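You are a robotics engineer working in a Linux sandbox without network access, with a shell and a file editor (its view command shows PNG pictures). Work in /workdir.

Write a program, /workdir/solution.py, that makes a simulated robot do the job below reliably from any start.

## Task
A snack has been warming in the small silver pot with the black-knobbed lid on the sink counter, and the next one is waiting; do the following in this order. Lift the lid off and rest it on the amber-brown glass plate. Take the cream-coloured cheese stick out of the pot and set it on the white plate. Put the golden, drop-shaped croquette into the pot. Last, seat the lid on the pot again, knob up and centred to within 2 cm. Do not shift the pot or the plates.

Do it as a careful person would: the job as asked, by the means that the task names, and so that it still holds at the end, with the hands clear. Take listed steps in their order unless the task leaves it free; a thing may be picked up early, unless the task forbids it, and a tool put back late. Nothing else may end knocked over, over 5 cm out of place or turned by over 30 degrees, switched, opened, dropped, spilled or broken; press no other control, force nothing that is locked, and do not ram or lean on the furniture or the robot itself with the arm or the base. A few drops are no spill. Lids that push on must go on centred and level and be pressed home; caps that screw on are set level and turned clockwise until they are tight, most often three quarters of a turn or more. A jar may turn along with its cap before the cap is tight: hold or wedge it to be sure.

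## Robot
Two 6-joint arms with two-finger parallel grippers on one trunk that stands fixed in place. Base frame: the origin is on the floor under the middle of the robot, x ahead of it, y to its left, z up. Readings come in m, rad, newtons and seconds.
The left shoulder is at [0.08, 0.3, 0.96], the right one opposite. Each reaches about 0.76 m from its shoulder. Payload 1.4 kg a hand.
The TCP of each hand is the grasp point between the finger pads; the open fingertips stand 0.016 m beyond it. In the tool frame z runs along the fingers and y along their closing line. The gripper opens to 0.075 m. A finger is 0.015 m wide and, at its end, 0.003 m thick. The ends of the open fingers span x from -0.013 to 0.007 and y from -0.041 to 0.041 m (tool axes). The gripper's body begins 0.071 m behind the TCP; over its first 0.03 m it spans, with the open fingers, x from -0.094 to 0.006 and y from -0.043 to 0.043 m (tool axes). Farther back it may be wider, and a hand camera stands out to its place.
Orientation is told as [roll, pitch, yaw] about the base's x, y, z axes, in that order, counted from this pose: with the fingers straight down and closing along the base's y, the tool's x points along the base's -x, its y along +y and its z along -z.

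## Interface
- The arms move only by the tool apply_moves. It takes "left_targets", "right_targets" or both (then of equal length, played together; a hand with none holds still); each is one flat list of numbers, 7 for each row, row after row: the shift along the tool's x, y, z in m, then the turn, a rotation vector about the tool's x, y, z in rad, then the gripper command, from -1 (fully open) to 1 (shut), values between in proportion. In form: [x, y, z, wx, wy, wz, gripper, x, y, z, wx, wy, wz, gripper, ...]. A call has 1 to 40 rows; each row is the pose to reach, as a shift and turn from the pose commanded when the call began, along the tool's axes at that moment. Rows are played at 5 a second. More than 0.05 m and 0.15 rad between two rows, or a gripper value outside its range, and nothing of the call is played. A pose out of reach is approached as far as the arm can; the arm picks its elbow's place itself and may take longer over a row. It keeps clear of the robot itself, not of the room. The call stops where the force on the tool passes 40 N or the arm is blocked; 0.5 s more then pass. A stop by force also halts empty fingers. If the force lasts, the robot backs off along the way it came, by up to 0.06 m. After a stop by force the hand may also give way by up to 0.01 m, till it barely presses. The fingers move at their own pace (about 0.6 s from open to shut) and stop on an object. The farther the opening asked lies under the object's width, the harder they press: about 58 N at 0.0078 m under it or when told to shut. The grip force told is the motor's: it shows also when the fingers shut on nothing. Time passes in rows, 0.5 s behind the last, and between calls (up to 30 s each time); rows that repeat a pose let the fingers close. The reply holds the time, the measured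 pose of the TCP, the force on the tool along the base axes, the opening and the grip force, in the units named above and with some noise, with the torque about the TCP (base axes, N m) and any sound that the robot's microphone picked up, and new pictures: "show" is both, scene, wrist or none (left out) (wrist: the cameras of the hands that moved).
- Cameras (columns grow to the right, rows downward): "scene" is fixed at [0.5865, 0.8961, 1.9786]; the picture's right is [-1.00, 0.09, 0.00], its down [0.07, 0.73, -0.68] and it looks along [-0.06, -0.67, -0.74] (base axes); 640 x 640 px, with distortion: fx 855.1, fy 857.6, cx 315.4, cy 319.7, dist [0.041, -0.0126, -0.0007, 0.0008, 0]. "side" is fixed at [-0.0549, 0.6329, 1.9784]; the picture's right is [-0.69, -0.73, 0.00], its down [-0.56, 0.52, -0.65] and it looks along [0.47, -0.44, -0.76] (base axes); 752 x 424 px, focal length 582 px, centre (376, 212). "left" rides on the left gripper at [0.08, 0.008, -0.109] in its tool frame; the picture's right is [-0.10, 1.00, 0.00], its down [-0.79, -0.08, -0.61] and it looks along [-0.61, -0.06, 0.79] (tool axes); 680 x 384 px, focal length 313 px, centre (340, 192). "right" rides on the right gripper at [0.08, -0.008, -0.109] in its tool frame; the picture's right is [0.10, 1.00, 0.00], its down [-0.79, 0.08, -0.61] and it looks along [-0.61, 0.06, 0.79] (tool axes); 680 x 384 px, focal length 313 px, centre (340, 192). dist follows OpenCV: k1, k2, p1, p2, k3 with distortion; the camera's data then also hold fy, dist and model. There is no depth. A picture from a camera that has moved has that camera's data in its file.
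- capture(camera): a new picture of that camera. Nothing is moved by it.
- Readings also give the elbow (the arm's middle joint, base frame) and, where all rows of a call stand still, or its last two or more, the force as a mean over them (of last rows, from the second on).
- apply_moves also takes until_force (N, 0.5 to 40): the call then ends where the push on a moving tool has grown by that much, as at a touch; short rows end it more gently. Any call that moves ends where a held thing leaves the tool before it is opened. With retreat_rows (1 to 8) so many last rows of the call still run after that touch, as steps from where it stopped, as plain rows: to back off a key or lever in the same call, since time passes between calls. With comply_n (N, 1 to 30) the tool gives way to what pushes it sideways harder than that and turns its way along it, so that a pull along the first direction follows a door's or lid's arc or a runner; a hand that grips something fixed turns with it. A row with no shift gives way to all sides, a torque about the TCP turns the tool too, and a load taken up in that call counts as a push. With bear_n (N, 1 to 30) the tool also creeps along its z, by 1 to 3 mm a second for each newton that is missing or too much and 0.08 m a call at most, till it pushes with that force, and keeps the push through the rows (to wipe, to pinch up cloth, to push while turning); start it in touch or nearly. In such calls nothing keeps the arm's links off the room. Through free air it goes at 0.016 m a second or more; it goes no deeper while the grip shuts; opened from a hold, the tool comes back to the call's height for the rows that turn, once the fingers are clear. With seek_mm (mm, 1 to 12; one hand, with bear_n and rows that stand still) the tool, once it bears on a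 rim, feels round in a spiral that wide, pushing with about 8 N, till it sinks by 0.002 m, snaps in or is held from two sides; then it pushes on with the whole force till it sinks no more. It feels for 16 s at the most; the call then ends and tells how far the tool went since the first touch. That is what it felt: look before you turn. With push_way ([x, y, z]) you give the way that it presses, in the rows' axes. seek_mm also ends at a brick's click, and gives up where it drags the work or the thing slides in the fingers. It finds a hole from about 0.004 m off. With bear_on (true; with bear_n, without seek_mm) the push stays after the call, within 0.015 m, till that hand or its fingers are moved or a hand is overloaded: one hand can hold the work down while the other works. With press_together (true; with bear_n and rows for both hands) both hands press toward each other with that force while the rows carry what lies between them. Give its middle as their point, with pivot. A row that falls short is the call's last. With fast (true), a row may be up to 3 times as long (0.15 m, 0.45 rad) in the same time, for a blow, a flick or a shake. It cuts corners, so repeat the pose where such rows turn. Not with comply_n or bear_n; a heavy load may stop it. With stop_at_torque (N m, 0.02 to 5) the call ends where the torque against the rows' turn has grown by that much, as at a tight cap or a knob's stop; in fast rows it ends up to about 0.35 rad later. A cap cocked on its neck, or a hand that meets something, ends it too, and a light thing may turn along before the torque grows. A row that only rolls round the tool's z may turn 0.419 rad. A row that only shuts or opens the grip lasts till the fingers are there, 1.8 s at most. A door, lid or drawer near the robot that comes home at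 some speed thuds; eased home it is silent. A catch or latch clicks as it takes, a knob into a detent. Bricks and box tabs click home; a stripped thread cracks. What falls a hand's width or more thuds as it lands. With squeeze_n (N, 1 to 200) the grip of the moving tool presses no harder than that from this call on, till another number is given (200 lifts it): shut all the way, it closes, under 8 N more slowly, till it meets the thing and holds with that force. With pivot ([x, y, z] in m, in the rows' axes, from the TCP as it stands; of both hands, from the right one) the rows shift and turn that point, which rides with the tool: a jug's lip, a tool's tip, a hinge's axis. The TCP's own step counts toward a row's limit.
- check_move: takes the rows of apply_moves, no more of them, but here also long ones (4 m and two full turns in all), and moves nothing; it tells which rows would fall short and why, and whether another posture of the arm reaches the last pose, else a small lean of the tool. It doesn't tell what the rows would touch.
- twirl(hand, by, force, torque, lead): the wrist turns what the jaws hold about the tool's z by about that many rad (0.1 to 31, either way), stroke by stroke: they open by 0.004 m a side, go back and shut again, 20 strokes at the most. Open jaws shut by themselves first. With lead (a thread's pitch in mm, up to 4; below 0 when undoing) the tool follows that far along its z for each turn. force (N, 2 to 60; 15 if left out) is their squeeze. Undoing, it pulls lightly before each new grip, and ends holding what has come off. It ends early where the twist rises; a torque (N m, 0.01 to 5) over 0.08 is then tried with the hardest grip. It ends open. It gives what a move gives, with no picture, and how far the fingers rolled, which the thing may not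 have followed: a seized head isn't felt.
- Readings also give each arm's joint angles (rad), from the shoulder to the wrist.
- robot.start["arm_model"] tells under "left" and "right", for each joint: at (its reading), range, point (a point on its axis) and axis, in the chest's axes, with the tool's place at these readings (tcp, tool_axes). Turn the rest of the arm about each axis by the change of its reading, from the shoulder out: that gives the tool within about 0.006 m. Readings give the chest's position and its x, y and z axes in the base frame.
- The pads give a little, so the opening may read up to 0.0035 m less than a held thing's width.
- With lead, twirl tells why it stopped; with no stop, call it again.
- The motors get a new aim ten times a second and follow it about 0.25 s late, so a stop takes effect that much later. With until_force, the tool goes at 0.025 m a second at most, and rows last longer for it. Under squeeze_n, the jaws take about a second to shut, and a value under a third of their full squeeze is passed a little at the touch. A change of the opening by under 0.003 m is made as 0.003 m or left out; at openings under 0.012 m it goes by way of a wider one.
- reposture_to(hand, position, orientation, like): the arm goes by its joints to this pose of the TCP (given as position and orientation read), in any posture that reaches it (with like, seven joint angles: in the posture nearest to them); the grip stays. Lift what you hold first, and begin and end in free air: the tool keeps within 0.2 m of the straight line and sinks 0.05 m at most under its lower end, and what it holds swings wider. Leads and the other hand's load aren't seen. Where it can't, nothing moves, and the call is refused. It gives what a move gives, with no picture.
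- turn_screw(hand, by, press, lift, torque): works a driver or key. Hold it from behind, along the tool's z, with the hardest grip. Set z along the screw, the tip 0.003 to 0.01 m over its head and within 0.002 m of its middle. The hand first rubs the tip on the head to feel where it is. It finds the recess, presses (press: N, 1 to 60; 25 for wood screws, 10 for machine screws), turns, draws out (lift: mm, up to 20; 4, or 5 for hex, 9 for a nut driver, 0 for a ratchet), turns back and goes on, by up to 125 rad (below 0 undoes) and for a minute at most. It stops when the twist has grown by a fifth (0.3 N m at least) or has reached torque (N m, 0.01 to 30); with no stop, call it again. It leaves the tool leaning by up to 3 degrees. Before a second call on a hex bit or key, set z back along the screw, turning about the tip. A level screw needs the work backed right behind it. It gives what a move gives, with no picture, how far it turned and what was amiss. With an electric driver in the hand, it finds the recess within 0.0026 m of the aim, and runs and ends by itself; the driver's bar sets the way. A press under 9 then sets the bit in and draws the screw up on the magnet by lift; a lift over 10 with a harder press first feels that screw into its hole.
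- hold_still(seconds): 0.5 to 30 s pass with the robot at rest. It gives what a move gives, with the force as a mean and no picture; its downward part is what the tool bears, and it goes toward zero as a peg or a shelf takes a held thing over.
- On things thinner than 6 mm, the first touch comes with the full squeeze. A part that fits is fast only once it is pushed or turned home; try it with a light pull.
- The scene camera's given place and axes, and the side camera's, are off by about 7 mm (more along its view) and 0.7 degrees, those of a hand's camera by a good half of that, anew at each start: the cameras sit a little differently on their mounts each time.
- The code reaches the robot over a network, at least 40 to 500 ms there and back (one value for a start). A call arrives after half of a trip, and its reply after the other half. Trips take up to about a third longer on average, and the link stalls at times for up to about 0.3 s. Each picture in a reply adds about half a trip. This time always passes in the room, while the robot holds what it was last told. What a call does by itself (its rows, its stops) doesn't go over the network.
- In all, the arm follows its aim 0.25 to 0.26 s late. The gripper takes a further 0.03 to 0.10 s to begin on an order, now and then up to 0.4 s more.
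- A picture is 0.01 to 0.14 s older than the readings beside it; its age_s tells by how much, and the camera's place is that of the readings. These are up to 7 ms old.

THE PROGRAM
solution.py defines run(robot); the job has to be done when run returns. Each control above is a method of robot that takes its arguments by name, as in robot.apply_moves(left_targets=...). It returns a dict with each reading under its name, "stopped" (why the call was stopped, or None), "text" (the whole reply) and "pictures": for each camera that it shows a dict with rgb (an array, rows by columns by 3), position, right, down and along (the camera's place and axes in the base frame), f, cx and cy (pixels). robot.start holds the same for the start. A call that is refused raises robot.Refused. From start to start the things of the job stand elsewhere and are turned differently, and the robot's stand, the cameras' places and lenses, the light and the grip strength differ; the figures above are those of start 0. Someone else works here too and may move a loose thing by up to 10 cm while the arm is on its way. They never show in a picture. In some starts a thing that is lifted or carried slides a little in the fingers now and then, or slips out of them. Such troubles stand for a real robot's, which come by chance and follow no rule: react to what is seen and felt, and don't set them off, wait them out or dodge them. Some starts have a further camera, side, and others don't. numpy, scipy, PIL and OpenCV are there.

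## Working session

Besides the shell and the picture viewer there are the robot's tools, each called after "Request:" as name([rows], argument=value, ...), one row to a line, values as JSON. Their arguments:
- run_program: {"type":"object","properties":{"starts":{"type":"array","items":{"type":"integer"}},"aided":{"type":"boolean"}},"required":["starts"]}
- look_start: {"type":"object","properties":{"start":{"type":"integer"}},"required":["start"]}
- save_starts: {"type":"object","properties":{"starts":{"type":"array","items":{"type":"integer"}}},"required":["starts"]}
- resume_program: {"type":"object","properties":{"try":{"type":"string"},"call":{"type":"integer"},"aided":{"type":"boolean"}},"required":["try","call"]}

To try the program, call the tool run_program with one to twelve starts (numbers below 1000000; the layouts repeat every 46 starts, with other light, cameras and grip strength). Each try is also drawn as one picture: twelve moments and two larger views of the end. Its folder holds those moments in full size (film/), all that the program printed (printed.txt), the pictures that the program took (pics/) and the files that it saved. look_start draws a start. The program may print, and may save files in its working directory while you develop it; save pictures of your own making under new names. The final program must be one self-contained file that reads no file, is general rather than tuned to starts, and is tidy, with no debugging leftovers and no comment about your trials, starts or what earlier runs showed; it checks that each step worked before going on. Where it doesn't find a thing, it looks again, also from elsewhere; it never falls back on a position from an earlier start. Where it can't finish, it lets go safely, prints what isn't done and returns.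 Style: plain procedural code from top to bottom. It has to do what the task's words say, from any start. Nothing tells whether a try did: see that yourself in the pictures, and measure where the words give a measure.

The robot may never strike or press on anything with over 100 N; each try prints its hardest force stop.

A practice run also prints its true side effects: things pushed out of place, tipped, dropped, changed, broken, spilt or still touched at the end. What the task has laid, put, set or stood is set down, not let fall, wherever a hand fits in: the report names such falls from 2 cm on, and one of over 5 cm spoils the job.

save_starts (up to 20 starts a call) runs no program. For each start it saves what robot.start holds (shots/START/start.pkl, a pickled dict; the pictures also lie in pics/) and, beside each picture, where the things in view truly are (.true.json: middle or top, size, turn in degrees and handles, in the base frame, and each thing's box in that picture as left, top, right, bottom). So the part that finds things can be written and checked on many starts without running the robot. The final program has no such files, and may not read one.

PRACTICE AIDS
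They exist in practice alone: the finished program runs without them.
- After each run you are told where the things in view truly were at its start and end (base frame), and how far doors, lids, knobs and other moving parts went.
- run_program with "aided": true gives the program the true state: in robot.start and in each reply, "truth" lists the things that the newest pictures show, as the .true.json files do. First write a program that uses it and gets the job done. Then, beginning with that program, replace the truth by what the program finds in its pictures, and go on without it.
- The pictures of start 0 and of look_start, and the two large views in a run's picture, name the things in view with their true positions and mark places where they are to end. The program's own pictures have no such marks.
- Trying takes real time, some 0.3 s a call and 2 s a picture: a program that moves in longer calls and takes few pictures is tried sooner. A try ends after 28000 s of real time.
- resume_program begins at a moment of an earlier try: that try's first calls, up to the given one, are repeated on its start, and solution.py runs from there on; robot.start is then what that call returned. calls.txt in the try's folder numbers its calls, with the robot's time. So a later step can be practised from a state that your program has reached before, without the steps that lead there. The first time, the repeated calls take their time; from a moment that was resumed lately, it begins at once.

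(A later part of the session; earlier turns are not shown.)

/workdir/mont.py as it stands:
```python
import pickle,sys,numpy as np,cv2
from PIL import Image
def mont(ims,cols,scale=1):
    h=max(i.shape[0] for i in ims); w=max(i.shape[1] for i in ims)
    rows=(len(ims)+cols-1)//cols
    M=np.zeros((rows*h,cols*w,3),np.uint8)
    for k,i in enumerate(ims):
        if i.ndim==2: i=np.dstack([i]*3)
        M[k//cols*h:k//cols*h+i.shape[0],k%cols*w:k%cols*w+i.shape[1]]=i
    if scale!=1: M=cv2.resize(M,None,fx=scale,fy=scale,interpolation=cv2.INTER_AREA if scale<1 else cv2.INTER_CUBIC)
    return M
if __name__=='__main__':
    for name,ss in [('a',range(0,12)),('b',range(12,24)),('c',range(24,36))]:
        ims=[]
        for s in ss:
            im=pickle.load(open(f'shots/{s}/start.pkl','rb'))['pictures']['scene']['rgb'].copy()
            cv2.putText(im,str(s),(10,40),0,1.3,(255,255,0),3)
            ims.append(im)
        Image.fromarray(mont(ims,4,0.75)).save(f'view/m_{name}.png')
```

View /workdir/view/m_a.png

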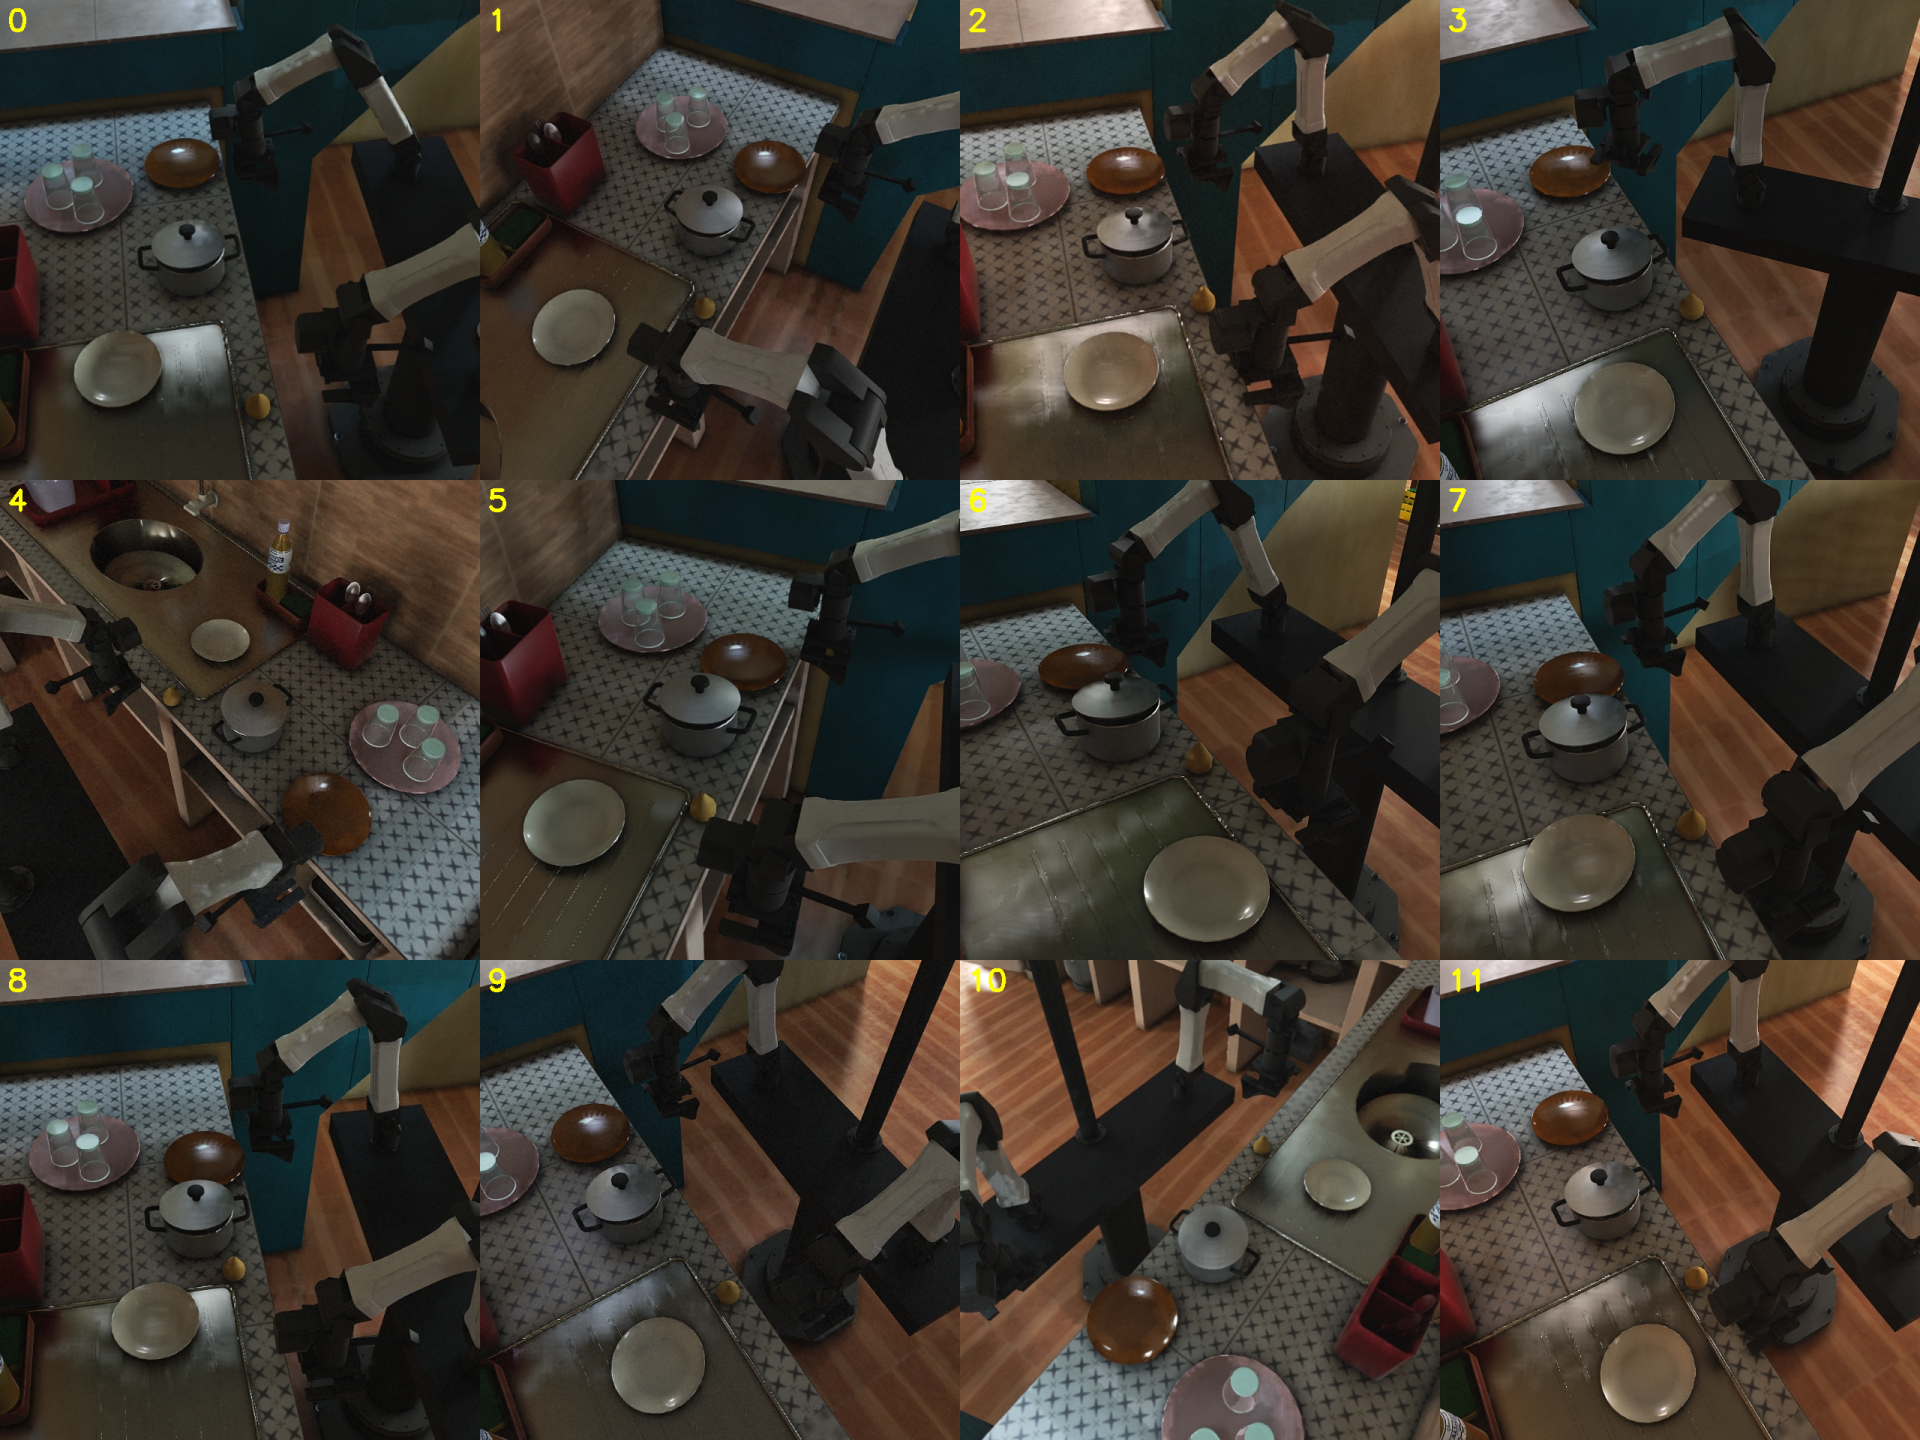

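View /workdir/view/m_b.png

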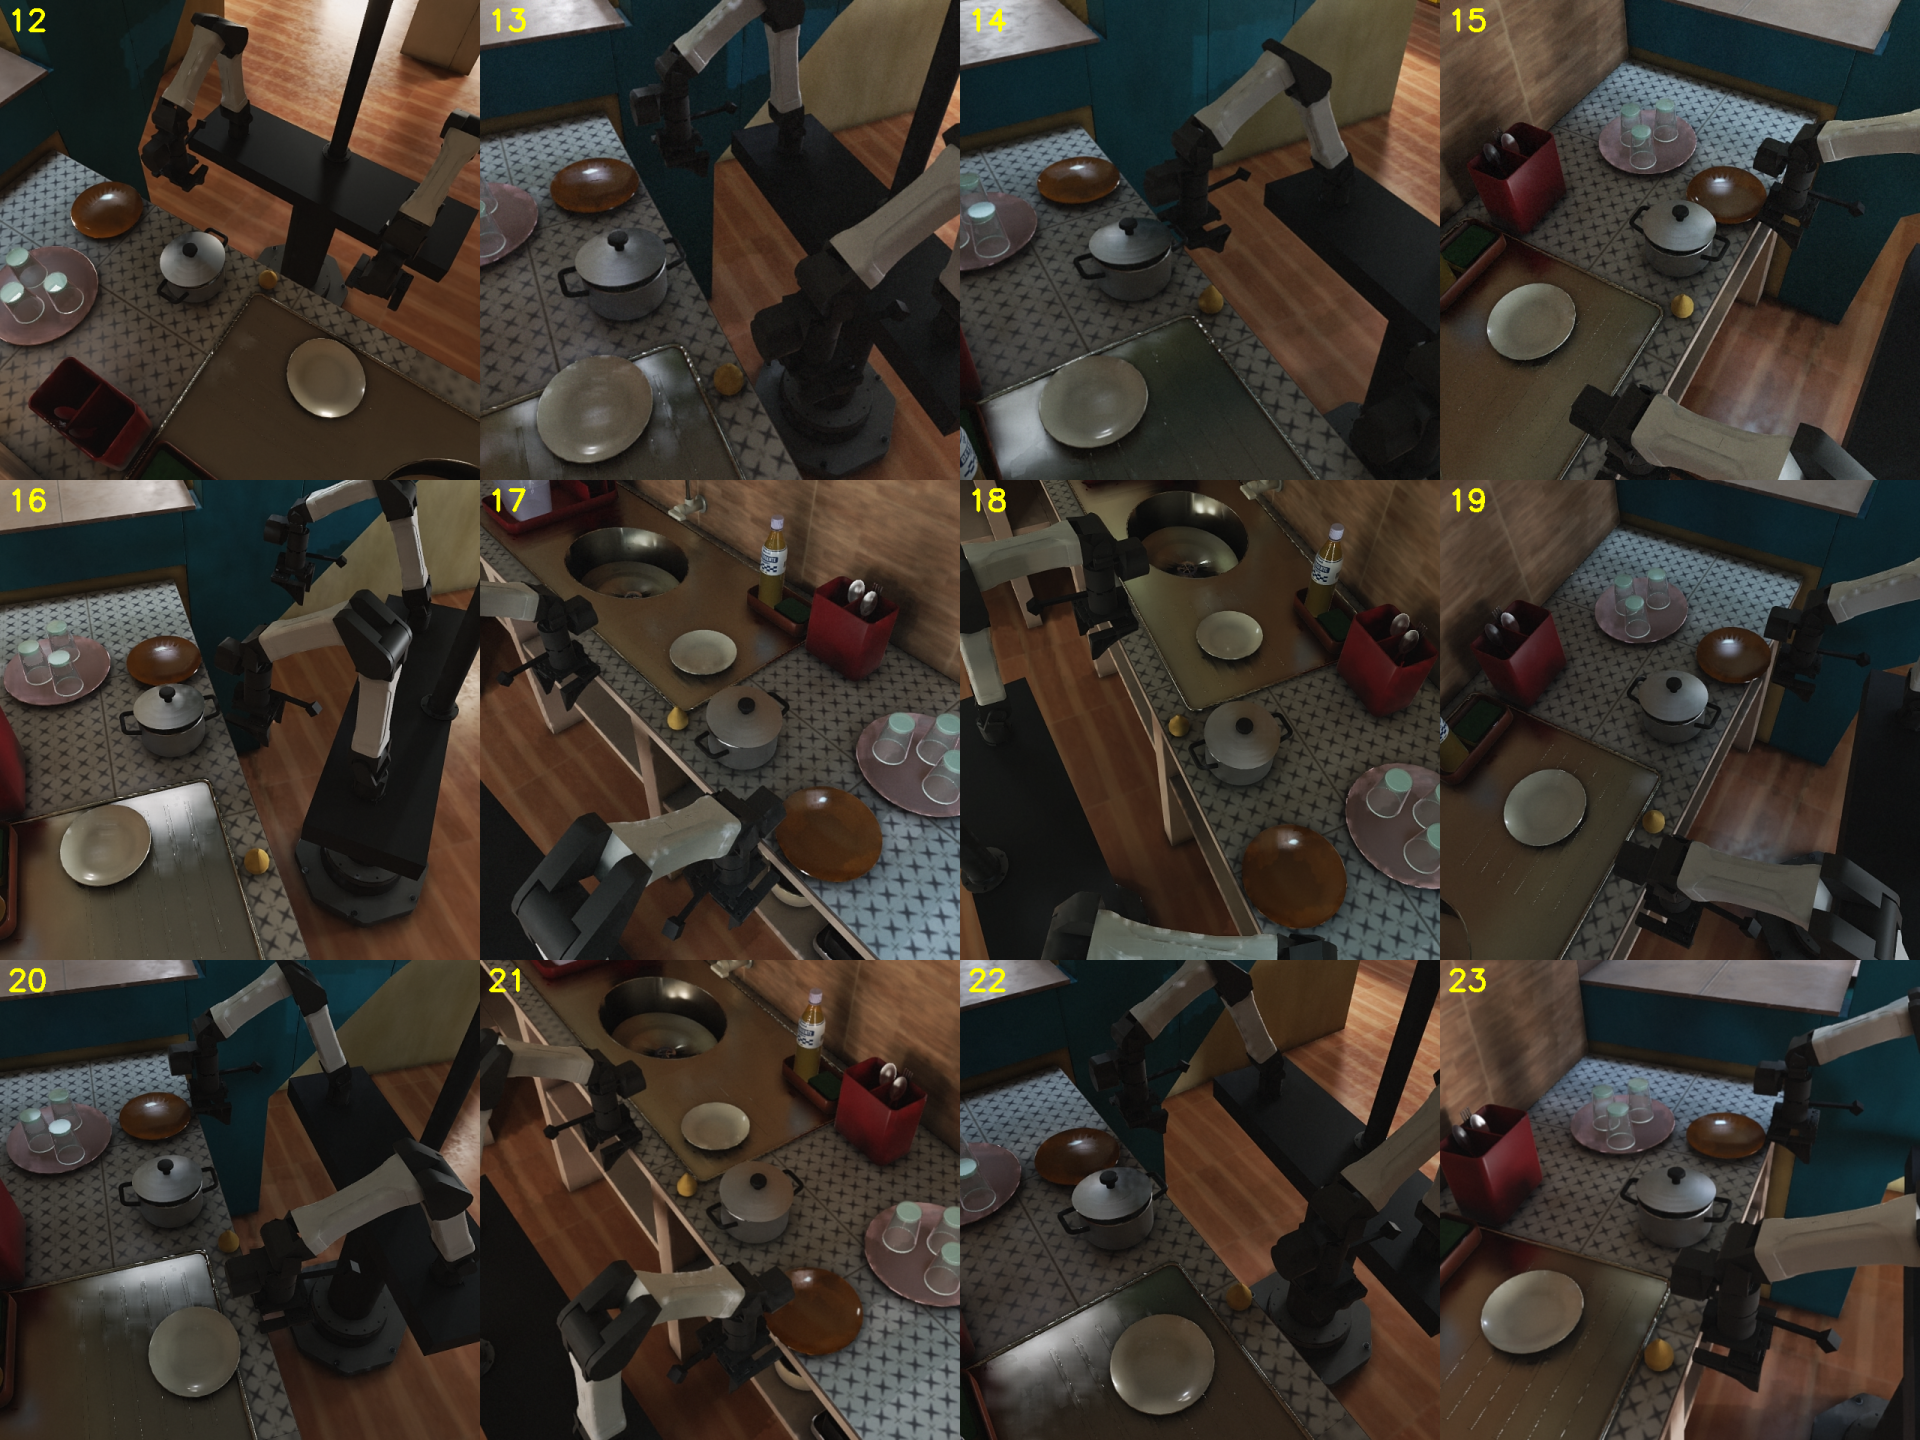

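View /workdir/view/m_c.png

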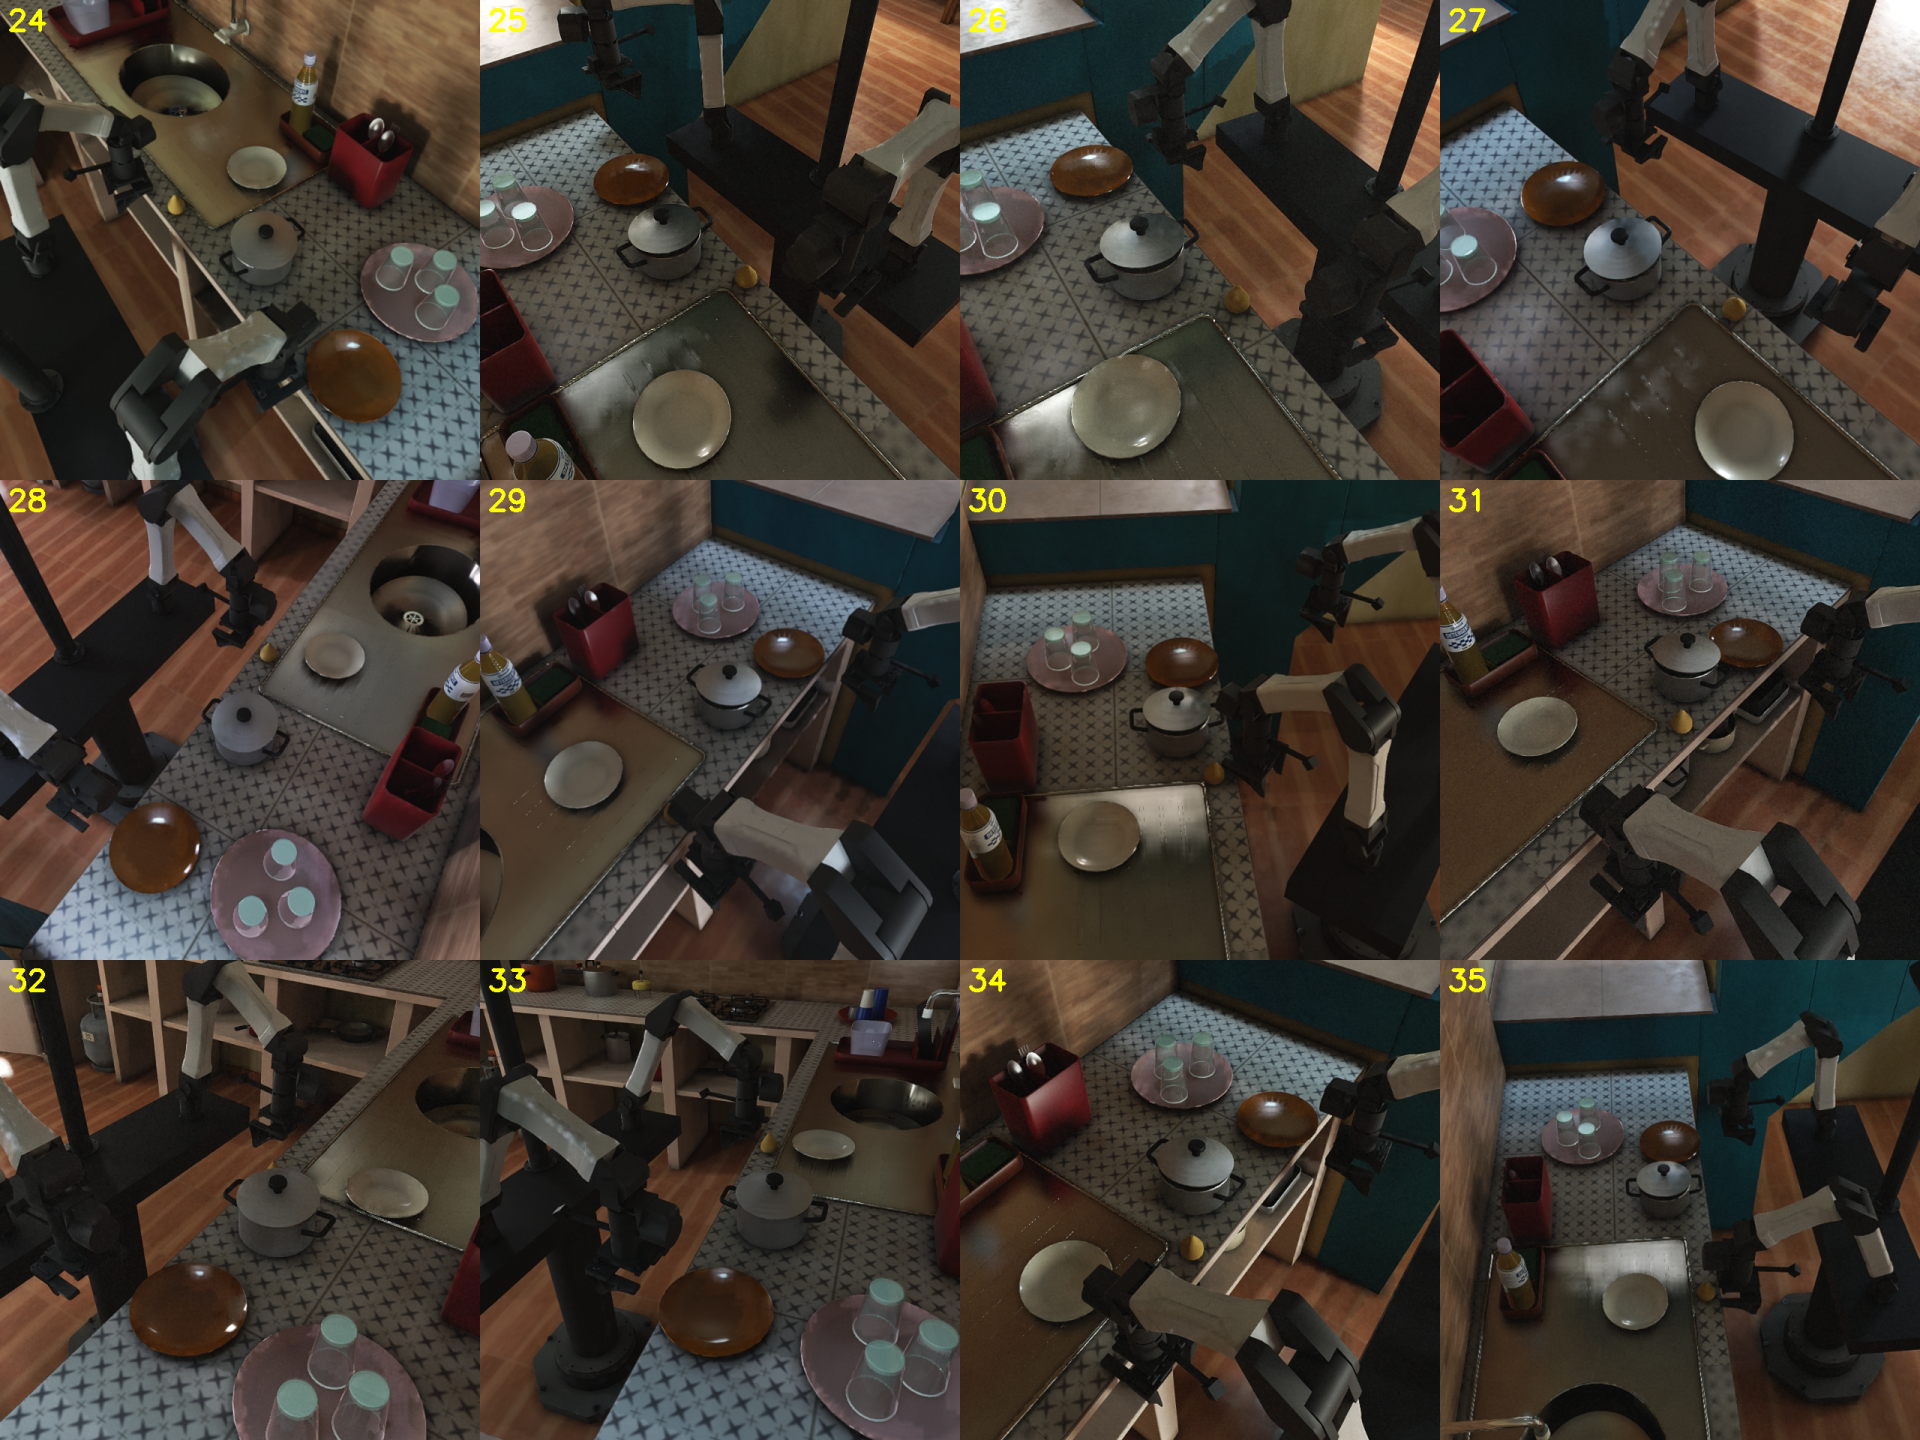

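```bash
cd /workdir
cat > kin.py <<'E'
import numpy as np,json,os,pickle
from scipy.spatial.transform import Rotation as Rot
DOWN=np.diag([-1.,1,-1])
def rv(v): return Rot.from_rotvec(v).as_matrix()
def tool_R(heading,pitch,roll=0):
    return rv([0,0,heading])@rv([0,-pitch,0])@DOWN@rv([0,0,roll])
L1,L2,L3,L4,OFF,BEND=0.264,0.2523,0.0738,0.1666,0.0438,0.2401
def ik(side,p,R):
    s=1 if side=='left' else -1
    W=np.array(p)-OFF*R[:,0]-L4*R[:,2]-np.array([0.06,0.3*s,0.96])
    az=np.arctan2(W[1],W[0]); A=rv([0,0,az]); W=A.T@W; Rl=A.T@R
    z=Rl[:,2]; yaw=np.arcsin(z[1]); pit=np.arctan2(z[0],-z[2])
    u=W[0]-0.02-L3*np.sin(pit); v=W[2]+L3*np.cos(pit)
    d=np.hypot(u,v)
    return d,az,pit,yaw
def truth(s):
    T={}
    for c in ['scene','side']:
        f=f'shots/{s}/pics/000_{c}.true.json'
        if os.path.exists(f):
            for t in json.load(open(f))['things']:
                n=t['name']
                if n=='side plate': n='amber' if t['size'][0]>0.17 else 'white'
                T[{'small pot':'pot','small pot lid':'lid','curd cheese stick':'stick','chicken croquette':'croq'}.get(n,n)]=t
    return T
def minpitch(side,p,lim=0.512):
    s=1 if side=='left' else -1
    az=np.arctan2(p[1]-0.3*s,p[0]-0.06)
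    for t in range(0,100):
        if ik(side,p,tool_R(az,np.radians(t)))[0]<lim: return t
    return -1
if __name__=='__main__':
    print('min pitch  L/R:  knob  amber  stick  white(centre) white(-4cm) croq  potfloor')
    for s in range(36):
        T=truth(s)
        if 'stick' not in T: T['stick']={'centre':np.array(T['pot']['centre'])+[0,.02,0]}
        row=[]
        for n,z,back in [('lid',1.045,0),('amber',0.985,0),('stick',0.985,0),('white',0.99,0),('white',0.99,0.035),('croq',0.945,0),('pot',0.955,0)]:
            r=[]
            for side in ['left','right']:
                p=np.array(T[n]['centre'],float); p[2]=z
                b=np.array([0.06,0.3 if side=='left' else -0.3]); d=p[:2]-b; p[:2]-=back*d/np.linalg.norm(d)
                r.append(minpitch(side,p))
            row.append('%3d/%3d'%tuple(r))
        print('%2d'%s,'   '.join(row))
E
python3 kin.py
python3 - <<'E'
import pickle,cv2,numpy as np
from PIL import Image
from mont import mont
ims=[]
for s,box in [(5,(400,40,640,280)),(23,(300,400,540,640)),(18,(60,20,300,260)),(8,(280,60,520,300)),(31,(160,400,400,640)),(17,(0,110,240,350))]:
    im=pickle.load(open(f'shots/{s}/start.pkl','rb'))['pictures']['scene']['rgb'][box[1]:box[3],box[0]:box[2]]
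    im=(255*(im/255.)**0.5).astype(np.uint8)
    ims.append(cv2.resize(im,None,fx=2.5,fy=2.5,interpolation=cv2.INTER_CUBIC))
Image.fromarray(mont(ims,3)).save('view/a.png')
E
```

```text
min pitch  L/R:  knob  amber  stick  white(centre) white(-4cm) croq  potfloor
 0  54/ 57    -1/ 34    44/ 53    65/ -1    57/ -1     6/ -1    44/ 48
 1  53/ 46    81/ 17    43/ 41    50/ -1    42/ -1     5/ 42    42/ 35
 2  52/ 43    -1/ 15    42/ 38    47/ -1    39/ 95     6/ 36    42/ 32
 3  -1/ 12    -1/  0    -1/  3    -1/ 48    -1/ 41    69/  0    -1/  0
 4  46/ 43    80/ 17    36/ 38    41/ -1    34/ -1     0/ 39    35/ 33
 5  59/ 58    76/ 32    50/ 54    64/ -1    55/ -1    21/ 60    49/ 49
 6  53/ 52    81/ 27    44/ 48    38/ -1    31/ -1    14/ 46    43/ 43
 7  59/ 43    77/ 15    50/ 37    51/ 83    43/ 71     9/ 45    49/ 32
 8  47/ 39    63/ 11    37/ 33    41/ 80    34/ 69    11/ 31    36/ 28
 9  52/ 43    92/ 22    42/ 38    40/ -1    33/ -1     0/ 52    41/ 33
10  50/ 24    84/  0    39/ 17    35/ 90    28/ 74     0/ 42    39/ 11
11  54/ 46    -1/ 21    45/ 41    42/ -1    34/ -1     5/ 51    44/ 36
12  56/ 42    -1/ 22    46/ 37    32/ -1    25/ -1    12/ 33    46/ 32
13  44/ 52    77/ 22    34/ 48    45/ -1    38/ -1     0/ 66    33/ 42
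14  95/ 38    -1/ 39    80/ 31    97/ 96    77/ 77    38/ 17    84/ 27
15  63/ 45    -1/ 26    54/ 39    64/ -1    55/ -1    24/ 31    54/ 34
16  16/ -1    34/ 73     3/ -1    30/ -1    23/ -1     0/ -1     1/ -1
17  62/ 38    -1/ 14    53/ 32    57/ 94    49/ 76    25/ 28    52/ 27
18  39/ 30    68/  0    28/ 24    38/ -1    30/ 89     0/ 19    27/ 18
19  58/ 42    77/  8    49/ 37    62/ -1    54/ -1    13/ 53    48/ 32
20  51/ 53    -1/ 27    42/ 48    34/ -1    26/ -1     8/ 45    41/ 43
21  54/ 37    88/  8    45/ 32    41/ 82    34/ 70    13/ 29    44/ 26
22  54/ 54    83/ 36    44/ 49    41/ -1    34/ -1     0/ 64    44/ 45
23  49/ 62    78/ 28    40/ 59    66/ -1    57/ -1    13/ -1    38/ 53
24  38/ 32    91/  3    27/ 26    41/ -1    34/ 82     0/ 44    26/ 20
25  31/ 25    52/  0    20/ 20    40/ -1    33/ -1     0/ 25    19/ 13
26  46/ 48    -1/ 21    36/ 43    52/ -1    45/ -1     0/ 40    35/ 38
27  65/ 48    -1/ 21    56/ 43    58/ -1    50/ -1    21/ 52    56/ 38
28  43/ 46    91/ 17    33/ 41    33/ -1    26/ -1     0/ 60    32/ 36
29  49/ 45    76/ 20    39/ 40    47/ -1    39/ -1     0/ 62    39/ 35
30  25/ 86    47/ 66    12/ 81    28/ -1    21/ -1     0/ 67    11/ 77
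31  88/ 61    -1/ 42    76/ 56    88/ -1    74/ -1    41/ 43    78/ 52
32  45/ 42    77/ 19    36/ 37    46/ -1    39/ 82     3/ 31    35/ 32
33  73/ 53    -1/ 37    62/ 47    44/ -1    37/ -1    13/ 61    63/ 43
34  54/ 47    90/ 18    44/ 42    39/ -1    32/ -1    13/ 37    44/ 37
35  53/ 49    73/ 22    44/ 45    49/ -1    41/ -1     6/ 81    43/ 39
```

View /workdir/view/a.png

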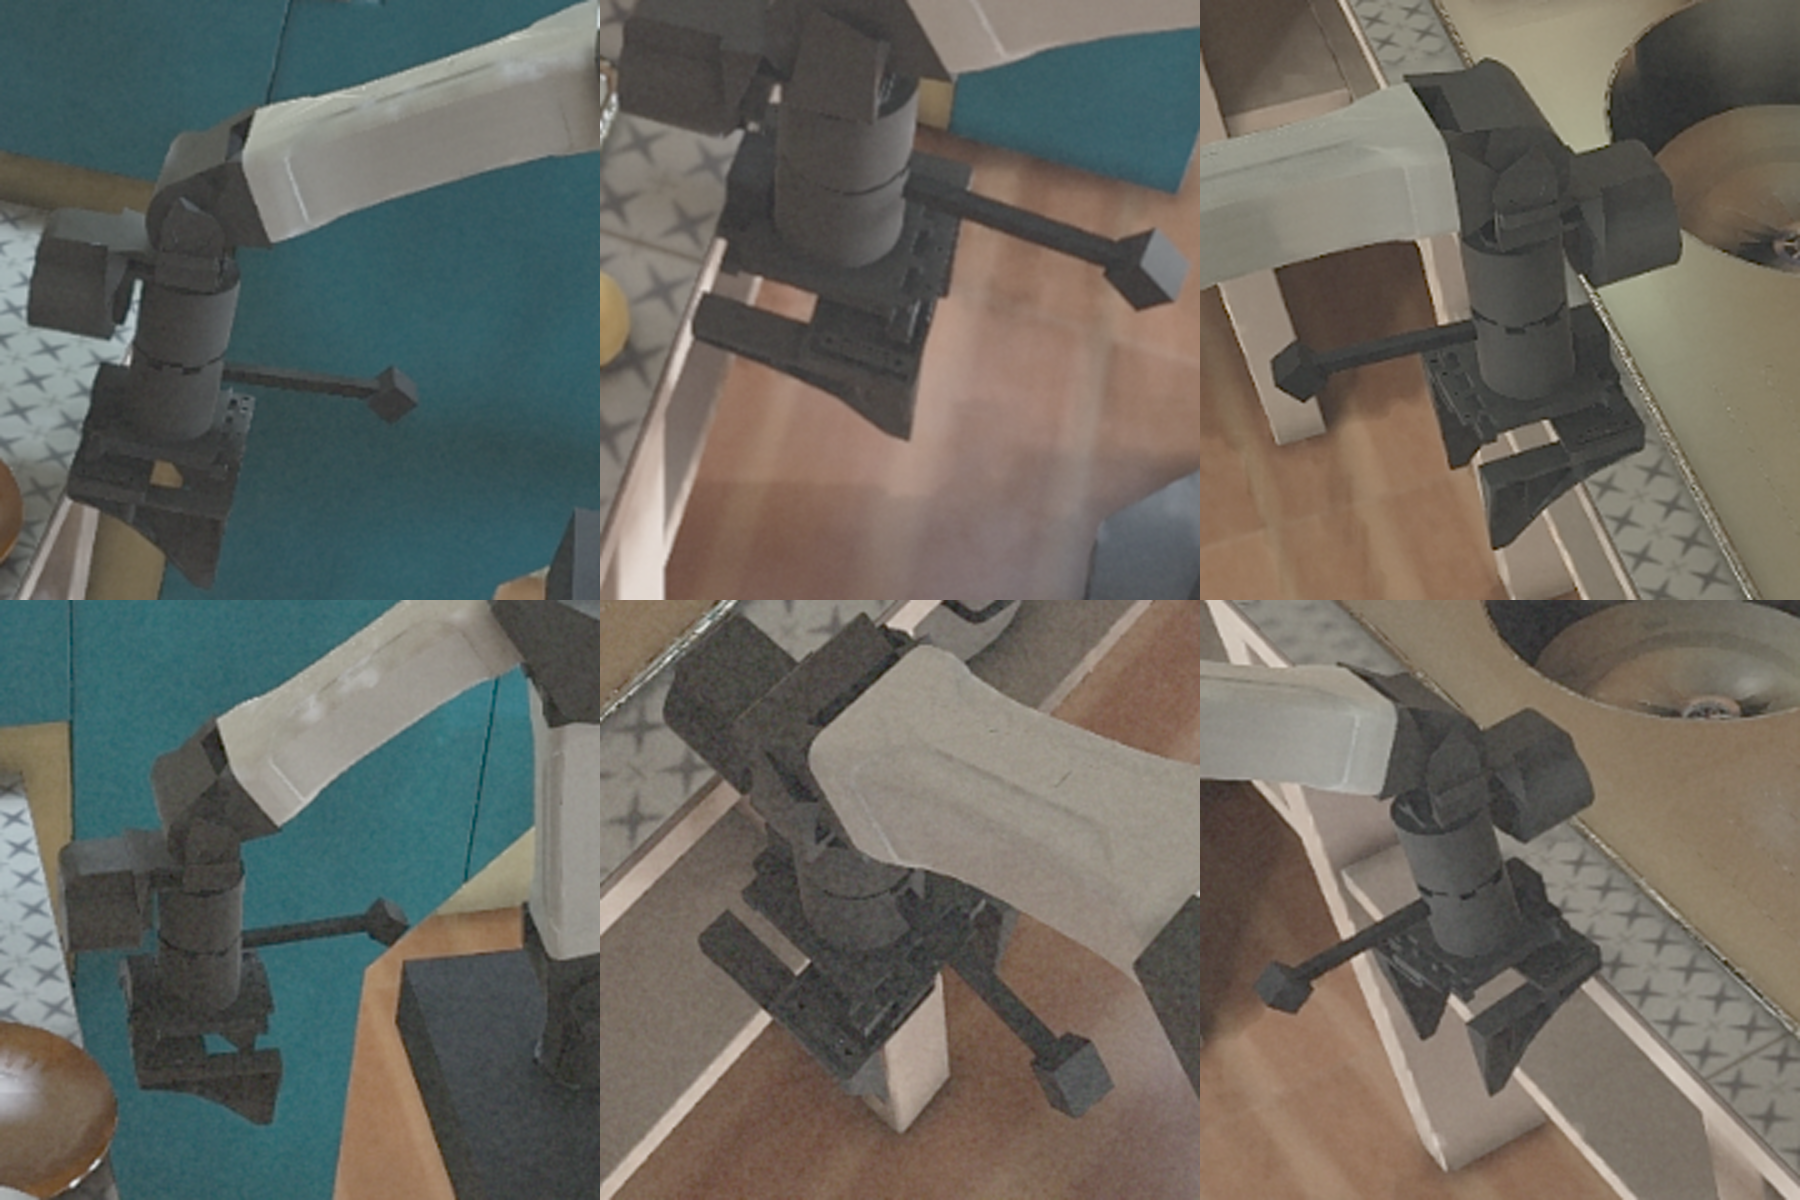

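```bash
cd /workdir
cat > exp_lib.py <<'E'
import numpy as np, pickle
from scipy.spatial.transform import Rotation as Rot
DOWN=np.diag([-1.,1,-1])
def rv(v): return Rot.from_rotvec(v).as_matrix()
def logR(R): return Rot.from_matrix(R).as_rotvec()
def tool_R(heading,pitch,roll=0):
    return rv([0,0,heading])@rv([0,-pitch,0])@DOWN@rv([0,0,roll])
L1,L2,L3,L4,OFF,BEND=0.264,0.2523,0.0738,0.1666,0.0438,0.2401
BASE={'left':np.array([0.06,0.3,0.96]),'right':np.array([0.06,-0.3,0.96])}
def stretch(side,p,R):
    W=np.array(p)-OFF*R[:,0]-L4*R[:,2]-BASE[side]
    az=np.arctan2(W[1],W[0]); A=rv([0,0,az]); W=A.T@W; z=A.T@R[:,2]
    pit=np.arctan2(z[0],-z[2])
    return np.hypot(W[0]-0.02-L3*np.sin(pit),W[2]+L3*np.cos(pit))
def azim(side,p): return np.arctan2(p[1]-BASE[side][1],p[0]-BASE[side][0])
def minpitch(side,p,lim=0.505):
    for t in range(0,100):
        if stretch(side,p,tool_R(azim(side,p),np.radians(t)))<lim: return np.radians(t)
    return None
def meas(r,side):
    return np.array(r[side+'_position']),Rot.from_euler('xyz',r[side+'_orientation']).as_matrix()@DOWN
LOG=[]; S={}
def things(r):
    T={}
    for t in r.get('truth',[]) or []:
        n=t['name']
        if n=='side plate': n='amber' if t['size'][0]>0.17 else 'white'
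        T[{'small pot':'pot','small pot lid':'lid','curd cheese stick':'stick','chicken croquette':'croq'}.get(n,n)]=t
    return T
def init(robot):
    S['robot']=robot; S['r']=robot.start; S['cmd']={s:meas(robot.start,s) for s in BASE}; S['g']={'left':-1,'right':-1}; S['T']=things(robot.start)
    LOG.append(('start',robot.start,dict(S['cmd'])))
def note(tag,r):
    S['r']=r; S['T'].update(things(r)); LOG.append((tag,r,dict(S['cmd'])))
def move(side,p=None,R=None,g=None,step=0.03,tag='',hold=0,**kw):
    p0,R0=S['cmd'][side]
    p=p0 if p is None else np.array(p,float); R=R0 if R is None else R
    if g is not None: S['g'][side]=g
    d=R0.T@(p-p0); w=logR(R0.T@R)
    n=max(1,int(np.ceil(max(np.linalg.norm(d)/step,np.linalg.norm(w)/0.09)))); n=min(n,40-hold)
    rows=[]
    for k in list(range(1,n+1))+[n]*hold:
        t=k/n; t=t*t*(3-2*t)
        rows+=list(d*t)+list(w*t)+[S['g'][side]]
    r=S['robot'].apply_moves(**{side+'_targets':[float(x) for x in rows]},**kw)
    S['cmd'][side]=(p,R)
    pm,Rm=meas(r,side)
    print(f"{tag:12s} t={r['time_s']:.1f} {side} cmd",np.round(p,4),'err mm',np.round(1000*(pm-p),1),'deg',np.round(np.degrees(logR(R.T@Rm)),1),'F',r[side+'_ft_force'],'gap',r[side+'_finger_gap'],r[side+'_gripper_force'],'stretch %.3f'%stretch(side,p,R),r['stopped'])
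    if r['stopped']: S['cmd'][side]=(pm,Rm); print(r['text'])
    note(tag,r)
    return r
def snap(cam,tag=''):
    r=S['robot'].capture(camera=cam); LOG.append((tag,r,dict(S['cmd']))); S['T'].update(things(r)); return r
def save(): pickle.dump(LOG,open('log.pkl','wb'))
def polar(side,az,rad,z): return np.array([BASE[side][0]+rad*np.cos(az),BASE[side][1]+rad*np.sin(az),z])
def park(side):
    p,R=S['cmd'][side]
    az=azim(side,p); rad=np.hypot(*(p-BASE[side])[:2])
    if p[2]<1.04: move(side,polar(side,az,min(rad,0.3),1.06),tag='up')
    move(side,polar(side,0,0.2,1.10),tool_R(0,0.2),tag='park')
E
cat > exp1.py <<'E'
def run(robot):
    try: main(robot)
    finally: save()
def main(robot):
    init(robot); T=S['T']
    print(type(robot.start.get('truth')))
    for s in BASE: park(s)
    r=snap('scene','parked'); print(r.keys(), r['text']); snap('side','parked')
    k=np.array(T['lid']['handles'][0]); side='right'; az=azim(side,k); u=np.array([np.cos(az),np.sin(az),0]); Z=np.array([0,0,1.])
    for back,up,pit in [(0.3,0.1,0),(0.22,0.1,25),(0.12,0.10,45),(0.08,0.06,55),(0.05,0.03,58),(0.03,0.015,60)]:
        r=move(side,k-back*u+up*Z,tool_R(az,np.radians(pit)),tag='view',show='wrist')
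    print(r['text'])
    snap('scene','near'); snap('side','near')
    r=robot.hold_still(seconds=2); print(r['text']); note('still',r)
    move(side,k-0.12*u+0.1*Z,tool_R(az,np.radians(45)),tag='view',show='wrist')
    park(side)
    side='left'; k=np.array(T['croq']['centre']); az=azim(side,k); u=np.array([np.cos(az),np.sin(az),0])
    for back,up,pit in [(0.15,0.14,0),(0.06,0.10,20),(0.03,0.06,25)]:
        r=move(side,k-back*u+up*Z,tool_R(az,np.radians(pit)),tag='view',show='wrist')
    k=np.array(T['white']['centre']); az=azim(side,k); u=np.array([np.cos(az),np.sin(az),0])
    for back,up,pit in [(0.3,0.17,30),(0.15,0.14,55),(0.06,0.09,65)]:
        r=move(side,k-back*u+up*Z,tool_R(az,np.radians(pit)),tag='view',show='wrist')
    snap('scene','near'); snap('side','near')
E
cat exp_lib.py exp1.py > solution.py
```

```text
(no output)
```

Request:
run_program(starts=[0], aided=true)

```text
start 0: the program ran to its end; ended at 34 s after 25 calls; force stops 0; side effects: none; picture: runs/003_start0/film.png
truly, at the start (base frame, m): small pot lid middle [0.616, 0.016, 1.022], turned -86.0 degrees; side plate middle [0.622, -0.31, 0.932], turned 95.0 degrees; curd cheese stick middle [0.615, 0.04, 0.961], turned -86.0 degrees; side plate middle [0.76, 0.251, 0.934], turned 116.0 degrees; chicken croquette middle [0.515, 0.351, 0.948], turned 154.0 degrees; small pot middle [0.616, 0.019, 0.958], turned 4.0 degrees; steel beaker middle [0.668, -0.153, 0.604], turned -86.0 degrees
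truly, at the end (base frame, m): small pot lid middle [0.616, 0.016, 1.022], turned -86.0 degrees; side plate middle [0.622, -0.31, 0.932], turned 95.0 degrees; curd cheese stick middle [0.615, 0.04, 0.961], turned -86.0 degrees; side plate middle [0.76, 0.251, 0.934], turned 116.0 degrees; chicken croquette middle [0.515, 0.351, 0.948], turned 154.0 degrees; small pot middle [0.616, 0.019, 0.958], turned 4.0 degrees; cutlery holder middle [0.972, 0.089, 1.002], turned -86.0 degrees; sponge middle [0.971, 0.259, 0.943]; spoon middle [0.985, 0.108, 1.013], turned 20.0 degrees; dish soap bottle middle [0.964, 0.349, 1.043], turned -86.0 degrees; spoon middle [0.974, 0.07, 1.011], turned 3.0 degrees; soap caddy middle [0.968, 0.299, 0.943], turned -86.0 degrees; lid middle [0.964, 0.349, 1.152], turned -86.0 degrees; fork middle [1.006, 0.074, 1.016], turned 4.0 degrees; drinking glass middle [0.84, -0.173, 0.97], turned -86.0 degrees; flat lid middle [0.723, 0.072, 0.652], turned -86.0 degrees
ition: [0.5611, -0.232, 1.0269]
right_orientation: [-0.028, -1.203, 0.138]
right_ft_force: [-4.3, -0.1, 0.2]
right_torque: [-0.03, 0.15, -0.05]
right_finger_gap: 0.075
right_gripper_force: 0.1
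right_joint angles: [0.147, 0.131, 0.0, 1.951, -0.143, 1.607, 0.003]
right_elbow: [0.114, -0.292, 1.222]
right joints allow a turn about the tool's z of: [2.094, -2.094]
chest position: [0.0001, -0.0001, 0.9601]
chest axes: [[1.0, 0.0, 0.0], [0.0, 1.0, 0.0], [0.0, 0.0, 1.0]]
time_s: 18.4
left_position: [0.2625, 0.2996, 1.0727]
left_orientation: [0.002, -0.206, -0.004]
left_ft_force: [1.3, 0.1, 1.3]
left_mean force: [1.4, -0.35, 1.24]
left_torque: [0.03, -0.06, 0.01]
left_finger_gap: 0.075
left_gripper_force: 0.1
left_joint angles: [0.003, -0.213, 0.0, 1.62, 1.527, 1.571, 0.0]
left_elbow: [0.0241, 0.3, 1.218]
right_position: [0.561, -0.2319, 1.027]
right_orientation: [-0.028, -1.203, 0.138]
right_ft_force: [-5.1, -0.1, -0.7]
right_mean force: [-4.41, -0.25, -1.29]
right_torque: [0.0, 0.08, -0.02]
right_finger_gap: 0.075
right_gripper_force: 0.1
right_joint angles: [0.147, 0.131, 0.0, 1.951, -0.143, 1.607, 0.003]
right_elbow: [0.114, -0.292, 1.222]
chest position: [0.0001, -0.0001, 0.9601]
chest axes: [[1.0, 0.0, 0.0], [0.0, 1.0, 0.0], [0.0, 0.0, 1.0]]
view         t=20.1 right cmd [ 0.5125 -0.0449  1.139 ] err mm [ -47.8 -199.1  -47.3] deg [17.9 -8.6 14.5] F [1.2, 0.0, -3.5] gap 0.075 0.1 stretch 0.524 None
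park         t=23.5 right cmd [ 0.26 -0.3   1.1 ] err mm [-117.4  -82.4  -93.5] deg [ 3.2 -9.4 22.1] F [-2.1, -2.0, 1.4] gap 0.075 0.2 stretch 0.422 None
view         t=24.6 left cmd [0.3659 0.3343 1.088 ] err mm [-90.9 -29.8 -18.9] deg [  0.7 -10.1   5.3] F [-3.3, -1.5, -2.6] gap 0.075 0.2 stretch 0.496 None
view         t=26.3 left cmd [0.4554 0.3443 1.048 ] err mm [-84.2 -37.3   1.8] deg [  2.4 -10.3   4.6] F [3.0, -0.4, 4.3] gap 0.075 0.0 stretch 0.471 None
view         t=27.6 left cmd [0.4852 0.3477 1.008 ] err mm [-77.7 -40.3   8.5] deg [  2.7 -10.4   4.6] F [3.2, 0.0, 3.7] gap 0.075 0.1 stretch 0.448 None
view         t=29.4 left cmd [0.4607 0.2719 1.104 ] err mm [-99.  -37.8  -6.4] deg [ 1.6 -9.4  5.6] F [0.1, 1.1, -3.7] gap 0.075 0.0 stretch 0.479 None
view         t=31.4 left cmd [0.6104 0.2615 1.074 ] err mm [-101.7  -52.4   26.4] deg [ 3.7 -9.9  3.7] F [-3.5, 0.0, -1.2] gap 0.075 0.0 stretch 0.461 None
view         t=33.1 left cmd [0.7001 0.2552 1.024 ] err mm [-97.5 -62.   39.8] deg [ 4.4 -9.4  3.2] F [-8.6, 2.1, -2.7] gap 0.075 0.0 stretch 0.470 None
```

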